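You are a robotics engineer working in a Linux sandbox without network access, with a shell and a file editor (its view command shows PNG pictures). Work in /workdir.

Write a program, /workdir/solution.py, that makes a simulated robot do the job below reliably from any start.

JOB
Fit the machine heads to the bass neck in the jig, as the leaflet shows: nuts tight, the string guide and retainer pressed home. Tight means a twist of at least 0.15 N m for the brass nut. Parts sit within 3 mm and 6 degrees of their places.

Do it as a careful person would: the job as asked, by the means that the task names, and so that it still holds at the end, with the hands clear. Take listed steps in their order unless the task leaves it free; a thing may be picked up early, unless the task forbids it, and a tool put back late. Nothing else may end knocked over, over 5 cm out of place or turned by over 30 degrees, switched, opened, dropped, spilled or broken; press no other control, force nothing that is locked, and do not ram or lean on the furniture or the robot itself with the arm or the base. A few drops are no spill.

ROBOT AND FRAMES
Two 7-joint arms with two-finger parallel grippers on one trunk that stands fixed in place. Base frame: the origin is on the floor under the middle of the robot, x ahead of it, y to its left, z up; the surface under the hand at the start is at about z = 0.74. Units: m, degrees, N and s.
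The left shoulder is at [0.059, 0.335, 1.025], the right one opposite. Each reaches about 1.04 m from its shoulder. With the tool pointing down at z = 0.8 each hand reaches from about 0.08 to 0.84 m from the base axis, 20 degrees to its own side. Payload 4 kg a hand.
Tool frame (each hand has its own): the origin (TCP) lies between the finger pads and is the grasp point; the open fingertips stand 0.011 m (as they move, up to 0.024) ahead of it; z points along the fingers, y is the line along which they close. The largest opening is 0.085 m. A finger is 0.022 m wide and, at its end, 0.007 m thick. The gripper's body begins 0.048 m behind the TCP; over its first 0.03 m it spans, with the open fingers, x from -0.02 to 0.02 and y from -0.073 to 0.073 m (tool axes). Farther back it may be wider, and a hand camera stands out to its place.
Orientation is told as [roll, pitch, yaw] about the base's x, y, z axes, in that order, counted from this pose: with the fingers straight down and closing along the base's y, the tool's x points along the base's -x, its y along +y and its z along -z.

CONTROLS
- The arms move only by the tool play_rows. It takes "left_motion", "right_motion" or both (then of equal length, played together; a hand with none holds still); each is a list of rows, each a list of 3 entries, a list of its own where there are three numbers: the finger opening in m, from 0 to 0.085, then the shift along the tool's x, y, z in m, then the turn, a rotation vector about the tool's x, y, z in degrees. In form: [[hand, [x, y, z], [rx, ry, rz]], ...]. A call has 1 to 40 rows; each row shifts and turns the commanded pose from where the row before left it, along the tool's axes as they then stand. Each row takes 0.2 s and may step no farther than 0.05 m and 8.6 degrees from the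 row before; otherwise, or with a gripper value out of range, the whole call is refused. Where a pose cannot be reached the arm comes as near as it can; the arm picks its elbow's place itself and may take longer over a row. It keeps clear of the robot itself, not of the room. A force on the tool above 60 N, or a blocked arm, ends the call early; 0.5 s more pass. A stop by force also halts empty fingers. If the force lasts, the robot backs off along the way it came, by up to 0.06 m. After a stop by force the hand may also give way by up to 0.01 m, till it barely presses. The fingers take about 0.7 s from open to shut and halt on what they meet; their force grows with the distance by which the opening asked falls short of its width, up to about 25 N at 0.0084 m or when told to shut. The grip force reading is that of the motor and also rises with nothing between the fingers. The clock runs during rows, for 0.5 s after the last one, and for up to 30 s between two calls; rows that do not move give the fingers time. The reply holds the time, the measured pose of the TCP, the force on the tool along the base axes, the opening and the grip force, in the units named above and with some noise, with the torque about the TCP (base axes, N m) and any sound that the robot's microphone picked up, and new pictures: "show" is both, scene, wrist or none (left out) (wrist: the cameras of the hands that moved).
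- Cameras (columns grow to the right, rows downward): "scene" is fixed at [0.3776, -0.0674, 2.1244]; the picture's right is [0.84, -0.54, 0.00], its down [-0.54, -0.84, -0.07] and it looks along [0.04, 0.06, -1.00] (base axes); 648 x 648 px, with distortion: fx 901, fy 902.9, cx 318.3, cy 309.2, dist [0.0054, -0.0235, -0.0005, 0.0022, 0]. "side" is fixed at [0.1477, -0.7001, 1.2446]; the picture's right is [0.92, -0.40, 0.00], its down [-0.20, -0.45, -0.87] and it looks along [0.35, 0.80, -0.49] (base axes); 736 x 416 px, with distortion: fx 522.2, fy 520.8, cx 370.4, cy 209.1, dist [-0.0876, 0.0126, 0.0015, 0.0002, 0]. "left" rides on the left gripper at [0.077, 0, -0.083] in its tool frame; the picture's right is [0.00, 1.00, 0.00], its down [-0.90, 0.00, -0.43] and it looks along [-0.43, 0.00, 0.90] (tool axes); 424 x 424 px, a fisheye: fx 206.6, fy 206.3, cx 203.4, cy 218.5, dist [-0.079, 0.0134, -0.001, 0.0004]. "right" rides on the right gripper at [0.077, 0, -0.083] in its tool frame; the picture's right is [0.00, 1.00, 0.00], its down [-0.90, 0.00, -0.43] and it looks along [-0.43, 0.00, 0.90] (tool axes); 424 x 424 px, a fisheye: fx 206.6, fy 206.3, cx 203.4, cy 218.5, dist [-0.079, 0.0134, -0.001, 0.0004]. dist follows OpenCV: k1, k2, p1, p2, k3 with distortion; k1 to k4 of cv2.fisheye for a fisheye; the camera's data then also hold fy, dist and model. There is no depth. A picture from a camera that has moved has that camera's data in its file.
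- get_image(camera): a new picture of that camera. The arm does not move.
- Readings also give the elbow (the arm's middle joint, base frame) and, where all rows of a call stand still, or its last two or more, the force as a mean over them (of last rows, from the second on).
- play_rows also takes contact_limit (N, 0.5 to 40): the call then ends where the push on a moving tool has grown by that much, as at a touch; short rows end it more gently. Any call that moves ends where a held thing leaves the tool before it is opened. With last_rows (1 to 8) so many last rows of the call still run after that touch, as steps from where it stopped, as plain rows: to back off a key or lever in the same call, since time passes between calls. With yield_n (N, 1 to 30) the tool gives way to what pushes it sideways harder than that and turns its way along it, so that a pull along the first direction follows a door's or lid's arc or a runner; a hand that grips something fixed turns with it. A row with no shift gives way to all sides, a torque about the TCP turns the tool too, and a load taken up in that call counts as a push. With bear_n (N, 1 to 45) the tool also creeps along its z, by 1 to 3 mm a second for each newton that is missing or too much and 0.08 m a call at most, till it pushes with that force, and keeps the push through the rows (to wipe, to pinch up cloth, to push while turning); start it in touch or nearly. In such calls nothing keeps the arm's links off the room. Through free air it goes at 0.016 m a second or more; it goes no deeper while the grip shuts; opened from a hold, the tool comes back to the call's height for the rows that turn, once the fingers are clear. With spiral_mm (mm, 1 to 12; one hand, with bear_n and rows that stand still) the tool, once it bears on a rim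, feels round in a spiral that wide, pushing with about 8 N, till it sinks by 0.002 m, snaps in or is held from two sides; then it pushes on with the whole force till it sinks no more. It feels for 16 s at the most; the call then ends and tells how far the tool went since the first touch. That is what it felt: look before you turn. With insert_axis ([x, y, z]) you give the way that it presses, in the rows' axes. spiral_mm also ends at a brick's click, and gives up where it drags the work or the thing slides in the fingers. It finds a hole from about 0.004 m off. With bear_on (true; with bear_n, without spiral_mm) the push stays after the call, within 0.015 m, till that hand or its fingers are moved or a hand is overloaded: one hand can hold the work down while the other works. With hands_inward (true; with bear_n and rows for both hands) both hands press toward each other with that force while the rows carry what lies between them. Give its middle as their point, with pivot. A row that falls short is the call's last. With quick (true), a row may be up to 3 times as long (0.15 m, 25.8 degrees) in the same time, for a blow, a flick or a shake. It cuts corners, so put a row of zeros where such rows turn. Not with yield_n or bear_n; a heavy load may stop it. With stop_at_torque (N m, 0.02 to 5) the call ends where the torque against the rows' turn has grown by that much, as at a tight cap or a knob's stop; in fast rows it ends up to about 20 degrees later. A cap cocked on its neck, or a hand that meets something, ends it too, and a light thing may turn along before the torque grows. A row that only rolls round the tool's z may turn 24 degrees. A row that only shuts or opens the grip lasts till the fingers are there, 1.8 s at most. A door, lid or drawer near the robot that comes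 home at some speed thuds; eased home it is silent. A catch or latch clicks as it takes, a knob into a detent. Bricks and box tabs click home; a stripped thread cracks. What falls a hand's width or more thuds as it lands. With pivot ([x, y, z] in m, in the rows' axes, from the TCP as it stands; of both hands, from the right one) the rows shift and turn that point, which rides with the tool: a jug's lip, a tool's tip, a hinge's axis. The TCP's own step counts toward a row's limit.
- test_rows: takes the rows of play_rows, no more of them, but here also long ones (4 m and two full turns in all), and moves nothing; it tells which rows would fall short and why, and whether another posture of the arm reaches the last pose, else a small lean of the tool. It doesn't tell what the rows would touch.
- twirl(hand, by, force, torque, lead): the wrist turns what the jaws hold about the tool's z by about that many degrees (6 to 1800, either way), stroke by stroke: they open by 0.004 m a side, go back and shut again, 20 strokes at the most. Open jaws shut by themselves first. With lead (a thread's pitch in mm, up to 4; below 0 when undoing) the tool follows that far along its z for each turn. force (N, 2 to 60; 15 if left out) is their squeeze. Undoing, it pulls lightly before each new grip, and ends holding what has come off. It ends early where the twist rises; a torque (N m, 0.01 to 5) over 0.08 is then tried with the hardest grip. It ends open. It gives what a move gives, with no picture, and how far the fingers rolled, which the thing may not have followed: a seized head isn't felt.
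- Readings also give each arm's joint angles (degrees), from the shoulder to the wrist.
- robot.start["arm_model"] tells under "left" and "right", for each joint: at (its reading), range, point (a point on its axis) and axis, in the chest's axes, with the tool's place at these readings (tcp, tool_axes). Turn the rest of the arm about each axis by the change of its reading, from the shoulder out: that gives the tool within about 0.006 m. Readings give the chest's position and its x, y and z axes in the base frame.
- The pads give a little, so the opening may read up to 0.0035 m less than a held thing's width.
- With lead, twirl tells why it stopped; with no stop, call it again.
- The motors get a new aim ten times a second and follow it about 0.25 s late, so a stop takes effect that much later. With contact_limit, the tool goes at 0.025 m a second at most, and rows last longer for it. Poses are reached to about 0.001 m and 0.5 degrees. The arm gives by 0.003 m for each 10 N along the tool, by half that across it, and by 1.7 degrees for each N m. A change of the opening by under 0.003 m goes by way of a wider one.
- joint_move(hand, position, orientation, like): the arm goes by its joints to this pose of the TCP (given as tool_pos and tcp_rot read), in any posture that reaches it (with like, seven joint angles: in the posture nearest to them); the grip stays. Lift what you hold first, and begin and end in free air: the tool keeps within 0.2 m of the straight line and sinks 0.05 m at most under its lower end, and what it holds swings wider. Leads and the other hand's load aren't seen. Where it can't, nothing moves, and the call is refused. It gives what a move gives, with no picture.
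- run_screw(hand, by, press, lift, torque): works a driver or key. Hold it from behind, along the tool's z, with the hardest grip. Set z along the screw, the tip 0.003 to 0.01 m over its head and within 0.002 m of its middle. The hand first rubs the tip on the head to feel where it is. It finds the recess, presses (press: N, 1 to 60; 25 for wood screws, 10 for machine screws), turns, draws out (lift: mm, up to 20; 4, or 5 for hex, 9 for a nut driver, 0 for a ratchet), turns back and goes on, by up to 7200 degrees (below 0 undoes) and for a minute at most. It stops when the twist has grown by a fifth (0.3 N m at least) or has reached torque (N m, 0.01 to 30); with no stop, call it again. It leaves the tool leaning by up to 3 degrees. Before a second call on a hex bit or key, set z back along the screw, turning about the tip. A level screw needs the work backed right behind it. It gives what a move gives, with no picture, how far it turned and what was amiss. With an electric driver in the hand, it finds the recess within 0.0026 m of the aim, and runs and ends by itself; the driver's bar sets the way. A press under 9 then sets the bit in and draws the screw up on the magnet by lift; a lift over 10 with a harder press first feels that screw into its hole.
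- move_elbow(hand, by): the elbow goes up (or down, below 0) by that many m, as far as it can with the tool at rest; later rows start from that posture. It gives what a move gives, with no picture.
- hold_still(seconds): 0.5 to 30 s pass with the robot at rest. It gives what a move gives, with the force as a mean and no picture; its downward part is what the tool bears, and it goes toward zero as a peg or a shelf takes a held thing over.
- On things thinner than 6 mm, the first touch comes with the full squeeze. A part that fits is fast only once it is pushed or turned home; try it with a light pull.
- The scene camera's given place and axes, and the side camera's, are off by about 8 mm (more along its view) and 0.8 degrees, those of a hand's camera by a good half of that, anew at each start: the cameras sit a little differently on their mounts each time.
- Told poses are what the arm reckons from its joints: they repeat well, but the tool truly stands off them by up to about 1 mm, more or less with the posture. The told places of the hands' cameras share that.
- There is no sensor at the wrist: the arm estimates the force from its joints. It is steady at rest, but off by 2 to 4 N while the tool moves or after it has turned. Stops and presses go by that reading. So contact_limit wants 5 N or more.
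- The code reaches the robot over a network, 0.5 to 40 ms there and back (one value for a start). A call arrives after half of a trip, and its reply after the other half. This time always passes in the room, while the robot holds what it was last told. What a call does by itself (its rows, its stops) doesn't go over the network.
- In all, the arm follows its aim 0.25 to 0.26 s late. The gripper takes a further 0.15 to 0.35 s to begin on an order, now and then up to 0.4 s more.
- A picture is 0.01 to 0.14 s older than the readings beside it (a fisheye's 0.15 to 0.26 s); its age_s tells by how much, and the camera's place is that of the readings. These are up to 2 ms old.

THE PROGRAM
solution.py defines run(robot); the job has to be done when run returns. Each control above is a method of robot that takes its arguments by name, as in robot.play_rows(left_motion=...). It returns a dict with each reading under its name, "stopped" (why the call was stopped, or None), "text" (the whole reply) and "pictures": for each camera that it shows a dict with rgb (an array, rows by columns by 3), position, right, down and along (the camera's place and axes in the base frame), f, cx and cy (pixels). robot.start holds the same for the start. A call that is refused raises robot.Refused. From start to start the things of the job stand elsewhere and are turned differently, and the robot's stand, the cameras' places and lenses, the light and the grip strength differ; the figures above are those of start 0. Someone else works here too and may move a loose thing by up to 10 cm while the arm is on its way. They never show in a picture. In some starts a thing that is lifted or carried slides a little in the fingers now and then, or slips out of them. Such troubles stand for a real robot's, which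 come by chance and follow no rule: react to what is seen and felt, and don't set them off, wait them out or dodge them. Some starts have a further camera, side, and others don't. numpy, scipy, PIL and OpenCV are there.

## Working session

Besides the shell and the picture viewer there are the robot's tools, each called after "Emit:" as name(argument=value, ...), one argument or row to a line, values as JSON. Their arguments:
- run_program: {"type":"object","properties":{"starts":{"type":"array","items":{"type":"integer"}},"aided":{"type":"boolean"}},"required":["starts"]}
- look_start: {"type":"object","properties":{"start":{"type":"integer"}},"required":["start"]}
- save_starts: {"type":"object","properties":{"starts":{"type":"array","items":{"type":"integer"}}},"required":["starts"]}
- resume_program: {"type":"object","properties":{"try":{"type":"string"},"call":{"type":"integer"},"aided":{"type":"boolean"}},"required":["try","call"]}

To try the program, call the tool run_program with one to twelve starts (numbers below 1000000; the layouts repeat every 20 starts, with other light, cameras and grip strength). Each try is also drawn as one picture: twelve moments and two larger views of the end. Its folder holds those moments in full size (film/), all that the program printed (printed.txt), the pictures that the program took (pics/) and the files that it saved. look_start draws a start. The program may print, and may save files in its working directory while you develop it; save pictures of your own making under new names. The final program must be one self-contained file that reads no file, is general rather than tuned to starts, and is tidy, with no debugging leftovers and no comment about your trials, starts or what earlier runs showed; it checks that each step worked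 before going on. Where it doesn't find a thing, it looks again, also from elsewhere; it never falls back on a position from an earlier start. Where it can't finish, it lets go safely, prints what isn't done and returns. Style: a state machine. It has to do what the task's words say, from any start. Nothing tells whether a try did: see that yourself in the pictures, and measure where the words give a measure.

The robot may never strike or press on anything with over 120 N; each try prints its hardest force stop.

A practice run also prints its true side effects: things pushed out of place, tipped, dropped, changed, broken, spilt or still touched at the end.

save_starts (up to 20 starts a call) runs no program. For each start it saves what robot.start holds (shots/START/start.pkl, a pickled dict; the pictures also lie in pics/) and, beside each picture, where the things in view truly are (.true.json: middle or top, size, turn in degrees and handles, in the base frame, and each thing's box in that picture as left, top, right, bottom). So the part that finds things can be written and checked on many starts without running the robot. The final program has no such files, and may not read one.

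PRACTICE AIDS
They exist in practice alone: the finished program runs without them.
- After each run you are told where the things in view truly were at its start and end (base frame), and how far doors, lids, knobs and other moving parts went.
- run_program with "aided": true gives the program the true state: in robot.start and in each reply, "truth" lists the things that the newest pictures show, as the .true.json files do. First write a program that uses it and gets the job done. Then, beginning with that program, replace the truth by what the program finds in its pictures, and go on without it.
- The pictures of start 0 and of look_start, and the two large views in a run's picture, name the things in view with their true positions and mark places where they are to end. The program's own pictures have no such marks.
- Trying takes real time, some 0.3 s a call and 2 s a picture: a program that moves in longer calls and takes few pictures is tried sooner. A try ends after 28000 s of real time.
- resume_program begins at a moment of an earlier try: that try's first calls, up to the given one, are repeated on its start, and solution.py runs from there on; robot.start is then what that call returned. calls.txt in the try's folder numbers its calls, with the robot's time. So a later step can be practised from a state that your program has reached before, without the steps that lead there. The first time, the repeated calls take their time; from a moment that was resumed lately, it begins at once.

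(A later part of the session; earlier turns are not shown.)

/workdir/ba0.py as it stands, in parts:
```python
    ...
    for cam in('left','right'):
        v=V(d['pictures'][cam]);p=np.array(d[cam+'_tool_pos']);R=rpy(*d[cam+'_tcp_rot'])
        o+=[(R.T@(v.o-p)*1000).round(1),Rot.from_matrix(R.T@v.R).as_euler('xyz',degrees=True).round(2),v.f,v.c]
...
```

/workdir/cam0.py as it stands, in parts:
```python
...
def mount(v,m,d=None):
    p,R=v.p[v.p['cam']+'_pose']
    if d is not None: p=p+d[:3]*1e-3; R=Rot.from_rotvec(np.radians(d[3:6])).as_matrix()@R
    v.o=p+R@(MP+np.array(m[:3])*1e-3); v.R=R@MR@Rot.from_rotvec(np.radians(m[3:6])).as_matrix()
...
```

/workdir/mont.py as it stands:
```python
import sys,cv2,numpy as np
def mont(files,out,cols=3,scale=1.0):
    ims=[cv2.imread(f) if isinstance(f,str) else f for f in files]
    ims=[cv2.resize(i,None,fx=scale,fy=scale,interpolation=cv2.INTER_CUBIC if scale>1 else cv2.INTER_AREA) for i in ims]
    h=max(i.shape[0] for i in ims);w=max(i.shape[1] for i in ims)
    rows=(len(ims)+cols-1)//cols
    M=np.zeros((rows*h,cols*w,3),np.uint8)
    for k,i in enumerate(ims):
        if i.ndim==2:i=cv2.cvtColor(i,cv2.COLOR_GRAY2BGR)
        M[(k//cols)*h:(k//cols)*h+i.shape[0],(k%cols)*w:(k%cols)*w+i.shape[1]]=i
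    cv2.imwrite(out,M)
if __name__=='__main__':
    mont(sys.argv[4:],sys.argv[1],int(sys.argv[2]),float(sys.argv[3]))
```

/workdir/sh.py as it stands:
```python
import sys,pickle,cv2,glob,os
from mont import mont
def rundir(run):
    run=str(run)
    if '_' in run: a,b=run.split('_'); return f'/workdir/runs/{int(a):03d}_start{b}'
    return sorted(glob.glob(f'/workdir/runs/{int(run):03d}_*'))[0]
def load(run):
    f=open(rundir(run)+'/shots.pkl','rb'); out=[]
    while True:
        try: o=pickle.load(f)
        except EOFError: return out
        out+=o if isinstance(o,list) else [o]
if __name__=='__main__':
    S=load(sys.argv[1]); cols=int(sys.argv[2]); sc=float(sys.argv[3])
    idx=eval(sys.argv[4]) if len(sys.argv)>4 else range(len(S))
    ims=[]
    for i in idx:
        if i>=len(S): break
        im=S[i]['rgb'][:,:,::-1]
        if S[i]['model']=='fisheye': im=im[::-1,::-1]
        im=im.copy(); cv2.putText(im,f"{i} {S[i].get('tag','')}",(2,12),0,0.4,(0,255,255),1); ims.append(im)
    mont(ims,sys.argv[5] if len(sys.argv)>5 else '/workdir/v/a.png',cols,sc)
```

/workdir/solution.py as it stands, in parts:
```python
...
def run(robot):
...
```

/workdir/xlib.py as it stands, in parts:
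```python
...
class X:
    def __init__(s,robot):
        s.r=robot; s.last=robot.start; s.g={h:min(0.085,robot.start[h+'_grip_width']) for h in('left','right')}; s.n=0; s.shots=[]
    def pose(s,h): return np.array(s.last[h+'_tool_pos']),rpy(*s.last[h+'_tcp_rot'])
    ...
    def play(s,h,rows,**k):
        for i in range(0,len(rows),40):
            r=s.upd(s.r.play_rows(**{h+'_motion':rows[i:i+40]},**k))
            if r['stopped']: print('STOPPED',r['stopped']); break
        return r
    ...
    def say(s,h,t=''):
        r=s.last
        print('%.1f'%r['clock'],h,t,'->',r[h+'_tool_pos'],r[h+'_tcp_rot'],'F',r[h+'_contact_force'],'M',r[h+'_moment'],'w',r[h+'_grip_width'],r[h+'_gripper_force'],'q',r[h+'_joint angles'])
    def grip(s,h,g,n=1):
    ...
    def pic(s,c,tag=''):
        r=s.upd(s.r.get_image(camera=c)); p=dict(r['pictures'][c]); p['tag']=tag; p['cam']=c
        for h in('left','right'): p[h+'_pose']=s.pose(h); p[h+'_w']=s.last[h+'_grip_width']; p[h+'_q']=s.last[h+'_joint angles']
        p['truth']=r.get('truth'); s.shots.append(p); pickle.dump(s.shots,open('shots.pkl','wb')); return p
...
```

View /workdir/v/a.png

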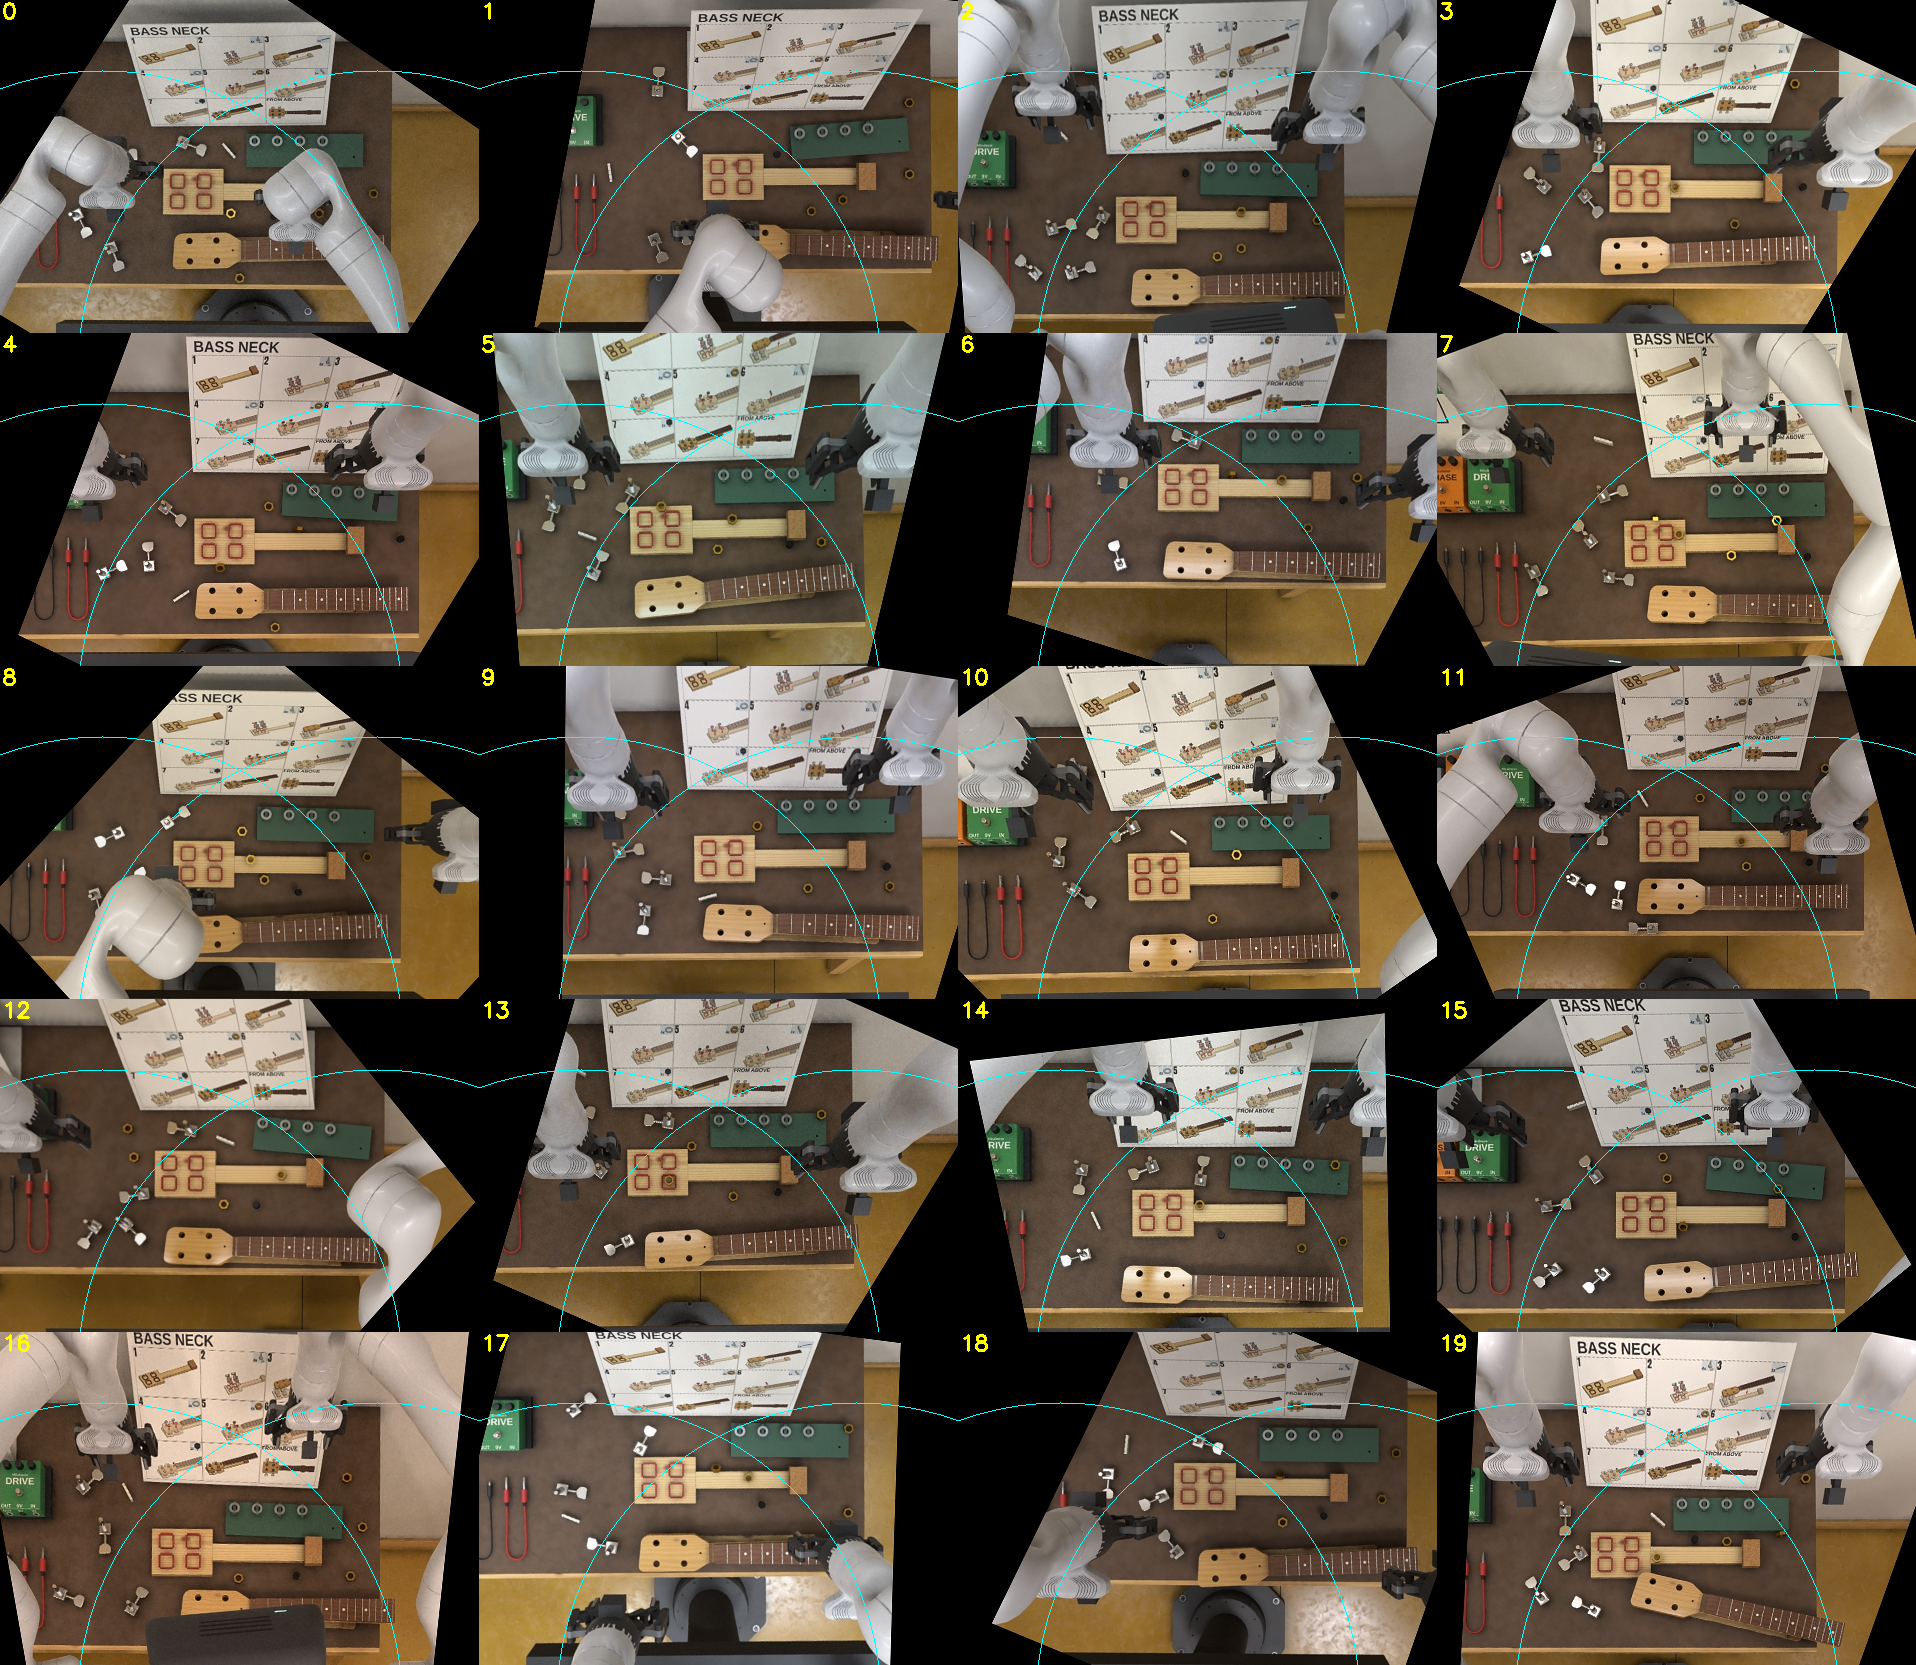

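```bash
mkdir -p /workdir/src; cd /workdir; cat > src/10_base.py <<'E'
"""Fit the machine heads to the bass neck in the jig.

The job runs as a state machine (class Assembly, at the end) in the order of the
leaflet: machine heads, neck, washers, nuts, string guide, string retainer.

Lengths are in mm and angles in degrees. The bench frame is the base frame with
z = 0 on the bench top. A hand's frame is its tool frame turned so that z points
up the wrist and x away from the camera. Poses are 4 x 4 matrices.
"""
from dataclasses import dataclass, field
from enum import Enum, auto
from functools import cached_property
from itertools import product

import cv2
import numpy as np
from scipy import ndimage
from scipy.optimize import least_squares
from scipy.spatial.transform import Rotation

BENCH_ORIGIN = np.array([0.0, 0.0, 740.0])


class Setback(Exception):
    """A step did not work and has to be begun again."""


# ---------------------------------------------------------------- geometry

def pose(x=0.0, y=0.0, z=0.0, yaw=0.0, pitch=0.0, roll=0.0):
    return frame(Rotation.from_euler("xyz", [roll, pitch, yaw], degrees=True).as_matrix(), (x, y, z))


def frame(axes, origin):
    matrix = np.eye(4)
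    matrix[:3, :3] = axes
    matrix[:3, 3] = origin
    return matrix


def inverse(matrix):
    return frame(matrix[:3, :3].T, -matrix[:3, :3].T @ matrix[:3, 3])


def apply(matrix, points):
    return np.asarray(points, float) @ matrix[:3, :3].T + matrix[:3, 3]


def turn(vector):
    """The rotation matrix of a rotation vector in degrees."""
    return cv2.Rodrigues(np.radians(np.asarray(vector, float)))[0]


def turn_vector(axes):
    return Rotation.from_matrix(axes).as_rotvec(degrees=True)


def nudged(matrix, change):
    """The pose shifted by change[:3] and turned in place by change[3:], in the outer frame."""
    return frame(turn(change[3:]) @ matrix[:3, :3], matrix[:3, 3] + change[:3])


def change_between(start, end):
    return np.r_[end[:3, 3] - start[:3, 3], turn_vector(end[:3, :3] @ start[:3, :3].T)]


def raised(matrix, height):
    return frame(matrix[:3, :3], matrix[:3, 3] + (0, 0, height))


def at_height(matrix, z):
    return raised(matrix, z - matrix[2, 3])


def yaw_of(matrix):
    return np.degrees(np.arctan2(matrix[1, 0] - matrix[0, 1], matrix[0, 0] + matrix[1, 1]))


def tilt_of(matrix):
    return np.degrees(np.arccos(np.clip(matrix[2, 2], -1, 1)))


def apart(one, other):
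    """The level distance between two poses."""
    return np.linalg.norm(one[:2, 3] - other[:2, 3])


def wrap(angle, period=360.0):
    return (angle + period / 2) % period - period / 2


def unit(vectors):
    return vectors / (np.linalg.norm(vectors, axis=-1, keepdims=True) + 1e-12)


@dataclass
class Box:
    """A block that spans low to high in the frame `place`."""
    place: np.ndarray
    low: tuple
    high: tuple

    def moved(self, matrix):
        return Box(matrix @ self.place, self.low, self.high)

    def corners(self):
        return apply(self.place, list(product(*zip(self.low, self.high))))

    def skin(self, spacing):
        """Points all over the surface."""
        ticks = [np.linspace(a, b, int(np.ceil((b - a) / spacing)) + 1) for a, b in zip(self.low, self.high)]
        grid = np.stack(np.meshgrid(*ticks), -1).reshape(-1, 3)
        return apply(self.place, grid[((grid == self.low) | (grid == self.high)).any(1)])

    def distance(self, points):
        """How far points lie outside; below 0 inside."""
        local = apply(inverse(self.place), points)
        beyond = np.maximum(self.low - local, local - self.high)
        return np.linalg.norm(np.maximum(beyond, 0), axis=-1) + np.minimum(beyond.max(-1), 0)


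def block(x, y, z):
    return Box(np.eye(4), (x[0], y[0], z[0]), (x[1], y[1], z[1]))


E
cat > src/20_view.py <<'E'
# ---------------------------------------------------------------- the gripper's shape

WIDE_OPEN = 85.0
CAMERA_IN_HAND = np.array([-77.0, 0.0, 83.0])


def tip_depth(opening):
    """How far the fingertips stand below the hand's origin; they swing on links of 57 mm."""
    return np.sqrt(57.15 ** 2 - (opening / 2 - 5.5) ** 2) - 32.95


def finger_boxes(opening):
    inner, tip = opening / 2, -tip_depth(opening)
    one = [block((-11, 11), (inner, inner + 7.5), (tip, tip + 18)),
           block((-11, 11), (inner, inner + 14), (tip + 18, tip + 38)),
           block((-19.5, 19.5), (inner + 1, inner + 14), (tip + 38, tip + 60)),
           block((-14, 14), (inner + 14, inner + 32), (tip + 43, 60))]
    return one + [box.moved(pose(yaw=180)) for box in one]


PALM_BOXES = [block((-20, 20), (-66, 66), (48, 90)),
              block((-38, 38), (-42, 42), (62, 140))]
WRIST_BOXES = [block((-102, -55), (-18, 18), (72, 125)),
               block((-100, 47), (-47, 47), (140, 230))]


# ---------------------------------------------------------------- pictures

def told_camera_pose(picture):
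    u, _, vt = np.linalg.svd(np.stack([picture["right"], picture["down"], picture["along"]], 1))
    return frame(u @ vt, np.asarray(picture["position"]) * 1000 - BENCH_ORIGIN)


class View:
    """A picture with the pose of its camera; for a hand camera also the hand's pose and opening."""

    def __init__(self, picture, camera, hand=None, opening=None):
        self.rgb = np.asarray(picture["rgb"], np.float32)
        self.camera = camera
        self.hand = hand
        self.opening = opening
        self.focal = np.array([picture["f"], picture.get("fy", picture["f"])])
        self.centre = np.array([picture["cx"], picture["cy"]])
        self.fisheye = picture.get("model") == "fisheye"
        self.lens = np.r_[picture.get("dist", ()), np.zeros(5)][:5]

    @property
    def eye(self):
        return self.camera[:3, 3]

    def _fisheye_gain(self, angle):
        return np.polyval([*self.lens[3::-1], 1.0], angle ** 2)

    def project(self, points):
        x, y, z = np.moveaxis((np.asarray(points, float) - self.eye) @ self.camera[:3, :3], -1, 0)
        if self.fisheye:
            radius = np.hypot(x, y) + 1e-9
            angle = np.arctan2(radius, z)
            scale = angle * self._fisheye_gain(np.minimum(angle, 1.4)) / radius
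            return np.stack([x * scale, y * scale], -1) * self.focal + self.centre
        k1, k2, p1, p2, k3 = self.lens
        x, y = x / np.maximum(z, 1), y / np.maximum(z, 1)
        r2 = np.minimum(x * x + y * y, 1.0)
        gain = 1 + r2 * (k1 + r2 * (k2 + r2 * k3))
        return np.stack([x * gain + 2 * p1 * x * y + p2 * (r2 + 2 * x * x),
                         y * gain + 2 * p2 * x * y + p1 * (r2 + 2 * y * y)], -1) * self.focal + self.centre

    def fill(self, mask, boxes, value):
        """Paint the boxes' outlines into a mask of the picture's size."""
        for box in boxes:
            hull = cv2.convexHull(np.round(self.project(box.skin(25))).astype(np.int32))
            cv2.fillConvexPoly(mask, hull, value)

    @cached_property
    def open_area(self):
        """1 where the picture shows the room, 0 on the lens's rim and the gripper."""
        mask = np.ones(self.rgb.shape[:2], np.float32)
        if self.fisheye:
            rows, columns = np.indices(mask.shape)
            mask[np.hypot(columns - self.centre[0], rows - self.centre[1]) > self.focal[0]] = 0
        if self.hand is not None:
            self.fill(mask, [box.moved(self.hand) for box in finger_boxes(self.opening) + PALM_BOXES], 0)
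        return mask

    def sample(self, image, pixels, interpolation=cv2.INTER_LINEAR):
        pixels = np.asarray(pixels, np.float32)
        grid = pixels.reshape(len(pixels), -1, 2)
        values = cv2.remap(image, grid[..., 0], grid[..., 1], interpolation, borderMode=cv2.BORDER_CONSTANT)
        return values.reshape(pixels.shape[:-1] + image.shape[2:])

    def sees(self, points):
        return self.sample(self.open_area, self.project(points)) > 0.99


E
cat > src/50_arm.py <<'E'
# ---------------------------------------------------------------- the arms

TOOL_AXES = np.diag([-1.0, 1.0, -1.0])
ROWS_PER_CALL = 40
ROW_TURN = 8.2
TRAVEL_HEIGHT = 135.0


class Rig:
    """The robot with its newest readings."""

    def __init__(self, robot):
        self.robot = robot
        self.readings = dict(robot.start)

    def call(self, control, **arguments):
        reply = getattr(self.robot, control)(**arguments)
        self.readings.update(reply)
        return reply

    def fixed_view(self, camera):
        picture = self.call("get_image", camera=camera)["pictures"][camera]
        return View(picture, told_camera_pose(picture))


class Arm:
    """One arm with its gripper and camera. `aim` follows the pose that the robot was last told."""

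    def __init__(self, rig, name):
        self.rig = rig
        self.name = name
        self.side = 1 if name == "left" else -1
        self.offset = np.zeros(3)
        self.aim = self.hand
        self.asked_opening = min(WIDE_OPEN, self.opening)
        start = rig.robot.start
        self.mount = inverse(self.hand) @ told_camera_pose(start["pictures"][name])
        model = start["arm_model"][name]
        chest = frame(np.transpose(start["chest axes"]), np.multiply(start["chest position"], 1000) - BENCH_ORIGIN)
        joints = apply(chest, np.multiply([*model["point"], model["tcp"]], 1000))[[1, 3, 5, 7]]
        self.shoulder = joints[0]
        self.upper_arm, self.forearm, self.wrist_length = np.linalg.norm(np.diff(joints, axis=0), axis=1)

    def reading(self, name):
        return np.asarray(self.rig.readings[f"{self.name}_{name}"], float)

    @property
    def hand(self):
        roll, pitch, yaw = self.reading("tcp_rot")
        return pose(*(self.reading("tool_pos") * 1000 - BENCH_ORIGIN + self.offset), yaw, pitch, roll)

    @property
    def opening(self):
        return float(self.reading("grip_width")) * 1000

    # What the arm can reach

    def posture(self, hand):
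        """For a hand pose, with the elbow up and a little out: the reach left over, the bend of the
        wrist, and how far the last joint is wound from its stop."""
        line = apply(hand, (0, 0, self.wrist_length)) - self.shoulder
        span, way = np.linalg.norm(line), unit(line)
        spare = self.upper_arm + self.forearm - span
        along = min((span ** 2 + self.upper_arm ** 2 - self.forearm ** 2) / (2 * span), self.upper_arm)
        outward = self.side * unit(np.cross((0, 0, 1), way))
        bulge = unit(self.side * np.cross(way, outward) + 0.45 * outward)
        forearm = hand[:3, :3].T @ unit(line - along * way - np.sqrt(self.upper_arm ** 2 - along ** 2) * bulge)
        winding = self.side * -np.degrees(np.arctan2(forearm[1], forearm[0]))
        return spare, np.degrees(np.arccos(-forearm[2])), (winding + 15) % 360 - 15

    def strain(self, hand):
        """How awkward a hand pose is: 0 when easy, infinite when out of reach."""
        spare, bend, winding = self.posture(hand)
        least_winding = np.interp(spare, (20, 100), (15, -10))
        if spare < 6 or spare > 470 or bend > 108 or not least_winding < winding < 335:
            return np.inf
        return max(0, 35 - spare) / 10 + max(0, 30 - winding, winding - 300) / 15

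    # Motion

    def _path(self, start, end, stride):
        """Hand poses from start to end, the last joint going the way round that it can."""
        yaw = wrap(yaw_of(end) - yaw_of(start))
        wound = self.side * (self.posture(end)[2] - self._winding(start))
        if abs(yaw) > 10 or apart(start, end) > 40:
            yaw += 360 * round((wound - yaw) / 360)
        leans = [turn_vector(pose(yaw=-yaw_of(p))[:3, :3] @ p[:3, :3]) for p in (start, end)]
        shift = end[:3, 3] - start[:3, 3]
        angle = np.hypot(yaw, np.linalg.norm(leans[1] - leans[0]))
        count = max(1, int(np.ceil(max(np.linalg.norm(shift) / stride, angle / ROW_TURN))))
        pace = np.ones(count) if count < 3 else np.r_[0.35, 0.65, np.ones(count - 2), 0.65, 0.35]
        return [frame(pose(yaw=yaw_of(start) + share * yaw)[:3, :3] @ turn(leans[0] + share * (leans[1] - leans[0])),
                      start[:3, 3] + share * shift) for share in np.cumsum(pace) / pace.sum()]

    def _winding(self, hand):
        """The winding at a pose; near the present one it is read from the joint."""
        reckoned = self.posture(hand)[2]
        if apart(hand, self.hand) > 20 or abs(wrap(yaw_of(hand) - yaw_of(self.hand))) > 20:
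            return reckoned
        return 180 - self.reading("joint angles")[6]

    def _rows(self, goals, stride):
        rows, here = [], self.aim
        for goal in goals:
            for there in self._path(here, goal, stride):
                step = inverse(here) @ there
                rows.append([self.asked_opening / 1000, (TOOL_AXES @ step[:3, 3] / 1000).tolist(),
                             (TOOL_AXES @ turn_vector(step[:3, :3])).tolist()])
                here = there
        return rows

    def _still_rows(self, count):
        return [[self.asked_opening / 1000, [0.0] * 3, [0.0] * 3] for _ in range(count)]

    def _play(self, rows, **options):
        """Play rows; gives the reason if they were stopped."""
        for first in range(0, len(rows), ROWS_PER_CALL):
            motion = {f"{self.name}_motion": rows[first:first + ROWS_PER_CALL]}
            stopped = self.rig.call("play_rows", **motion, **options)["stopped"]
            if stopped:
                return stopped
        return None

    def move(self, *goals, stride=35.0, opening=None):
        """Go through the goals in free air."""
        if opening is not None:
            self.asked_opening = float(opening)
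        stopped = self._play(self._rows(goals, stride) + self._still_rows(1))
        miss = change_between(goals[-1], self.hand)
        if stopped or np.linalg.norm(miss[:3]) > 5 or np.linalg.norm(miss[3:]) > 2:
            self.aim = self.hand
            raise Setback(f"the {self.name} hand fell short of its goal ({stopped or 'out of reach'})")
        self.aim = nudged(goals[-1], 0.3 * miss)

    def travel(self, goal, opening=None, height=TRAVEL_HEIGHT):
        """Go up, over everything on the bench, and down to the goal."""
        over = [at_height(p, height) for p in (self.aim, goal) if p[2, 3] < height - 1]
        self.move(*over, goal, opening=opening)

    def home_in(self, goal, tolerance=0.3):
        """Go to the goal and work off what the friction in the joints leaves."""
        self.move(goal, stride=12)
        for _ in range(6):
            if apart(goal, self.hand) < tolerance:
                break
            self.aim = nudged(self.aim, 0.3 * change_between(self.aim, self.hand))
            self.move(goal)

    def feel_to(self, goal, limit=6.0, stride=1.5):
        """Go to the goal unless something is touched on the way; gives whether it was."""
        start = self.aim
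        if not self._play(self._rows([goal], stride), contact_limit=limit):
            self.aim = goal
            return False
        way = change_between(start, goal)
        self.aim = nudged(start, way * (change_between(start, self.hand)[:3] @ way[:3]) / (way[:3] @ way[:3] + 1e-9))
        return True

    def press(self, force, rows=6, **options):
        """Push along the fingers with a force."""
        self._play(self._still_rows(rows), bear_n=force, **options)
        self.aim = self.hand

    def grip(self, opening):
        self.asked_opening = float(np.clip(opening, 0, WIDE_OPEN))
        self._play(self._still_rows(2))

    def twirl(self, **arguments):
        reply = self.rig.call("twirl", hand=self.name, **arguments)
        self.aim, self.asked_opening = self.hand, min(WIDE_OPEN, self.opening)
        return reply

    def look(self):
        picture = self.rig.call("get_image", camera=self.name)["pictures"][self.name]
        return View(picture, self.hand @ self.mount, self.hand, self.opening)


E
cat > dev.py <<'E'
"""Development harness: records every call and picture of a run."""
import pickle, time, os, sys, traceback, numpy as np
np.set_printoptions(precision=2,suppress=True,linewidth=220)
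class Rec:
    def __init__(s,robot):
        s.r=robot; s.start=robot.start; s.Refused=robot.Refused; s.last=dict(robot.start); s.f=open('shots.pkl','wb'); s.l=open('log.txt','w',buffering=1); s.n=0; s.np=0
        s.truth=robot.start.get('truth'); s.t0=time.time(); s.arms={}
        s.id=int(os.getcwd().split('start')[-1].split('_')[0])
    def log(s,*a): print(*a,file=s.l)
    def where(s):
        return '/'.join([f.name for f in traceback.extract_stack() if f.filename.endswith('solution.py') and f.name not in('run','call','_play','<lambda>','<module>','<listcomp>')][-4:])
    def __getattr__(s,name):
        fn=getattr(s.r,name)
        def call(**k):
            try: r=fn(**k)
            except s.Refused as e: s.log('REFUSED',name,e); raise
            s.n+=1; s.last.update(r)
            if r.get('truth'): s.truth=r['truth']
            w=s.where()
            for c,p in r.get('pictures',{}).items():
                p=dict(p); p['cam']=c; p['tag']=w; p['truth']=r.get('truth'); p['call']=s.n
                p['read']={a:b for a,b in s.last.items() if a.startswith(('left_','right_','clock'))}
                if c in s.arms: p['mount']=s.arms[c].mount.copy(); p['offset']=s.arms[c].offset.copy()
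                pickle.dump(p,s.f); s.f.flush(); s.log(f'  #{s.n} PIC {s.np} {c} {w}'); s.np+=1
            if name!='get_image':
                hs=[k['hand']] if 'hand' in k else [h for h in('left','right') if h+'_motion' in k] or ['left','right']
                ex=[l for l in r['text'].split('\n') if not l.startswith(('left_','right_','chest','clock')) and 'joints allow' not in l]
                ex=[l.replace("the force on the tool changed by as much as was asked; the commanded pose now lies on the row's line, as far along as the tool got",'TOUCH') for l in ex]
                o={a:(len(b) if a.endswith('_motion') else b) for a,b in k.items() if a!='hand'}
                for h in hs:
                    g=lambda n:np.array(s.last[f'{h}_{n}'])
                    s.log(f"  #{s.n} {s.last['clock']:.0f}s {h[0]} {w} {name if name!='play_rows' else ''}{list(o.items()) if len(o)>1 else list(o.values())} p{(g('tool_pos')*1000-[0,0,740]).round(1).tolist()} r{g('tcp_rot').tolist()} F{g('contact_force').tolist()} M{g('moment').tolist()} w{g('grip_width')*1000:.1f}/{g('gripper_force')} q{g('joint angles').round().astype(int).tolist()}",*ex)
            return r
        return call
    def things(s,name): return [t for t in s.truth if name in t['name']]
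    def tell(s,name):
        s.log('TRUTH',name,[((np.array(t['centre'])*1000-[0,0,740]).round().astype(int).tolist(),t['yaw'],t['tilt']) for t in s.things(name)])
E
cat > build.sh <<'E'
#!/bin/bash
# build.sh [experiment.py] : core + optional dev tail
cd /workdir; cat src/*.py > core.py; cat core.py $1 > solution.py; python3 -c "import solution" 
E
chmod +x build.sh; ./build.sh
cat > off.py <<'E'
import os; os.environ['OPENBLAS_NUM_THREADS']='1'
from core import *
import pickle
from sh import load, rundir
from mont import mont
np.set_printoptions(precision=2,suppress=True,linewidth=220)
def mkview(p,mount=None,offset=None):
    c=p['cam']
    if c in('scene','side'): v=View(p,told_camera_pose(p))
    else:
        if 'read' in p:
            r=p['read']; ro,pi,ya=r[c+'_tcp_rot']; H=pose(*(np.array(r[c+'_tool_pos'])*1000-BENCH_ORIGIN),ya,pi,ro); w=r[c+'_grip_width']*1000
        else:
            q,R=p[c+'_pose']; H=frame(R@TOOL_AXES,q*1000-BENCH_ORIGIN); w=p[c+'_w']*1000
        if mount is None: mount=p.get('mount',inverse(H)@told_camera_pose(p))
        H[:3,3]+=p.get('offset',0) if offset is None else offset
        v=View(p,H@mount,H,w)
    v.p=p; return v
def bgr(im): return np.clip(im[...,::-1],0,255).astype(np.uint8).copy()
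def label(im,t): cv2.putText(im,str(t),(2,12),0,0.42,(0,255,255),1); return im
E
python3 - <<'E'
from off import *
ims=[]
for p in [load(3)[0],load(3)[19]]+load('4_20'):
    v=mkview(p); im=bgr((v.rgb/255)**0.6*255); m=v.open_area
    im=cv2.resize(im,None,fx=2,fy=2); m=cv2.resize(m,None,fx=2,fy=2)>0.5
    im[m^ndimage.binary_erosion(m)]=(0,255,0); ims.append(im[::-1,::-1][:500])
mont(ims,'v/a.png',2,1)
E
```

```text
(no output)
```

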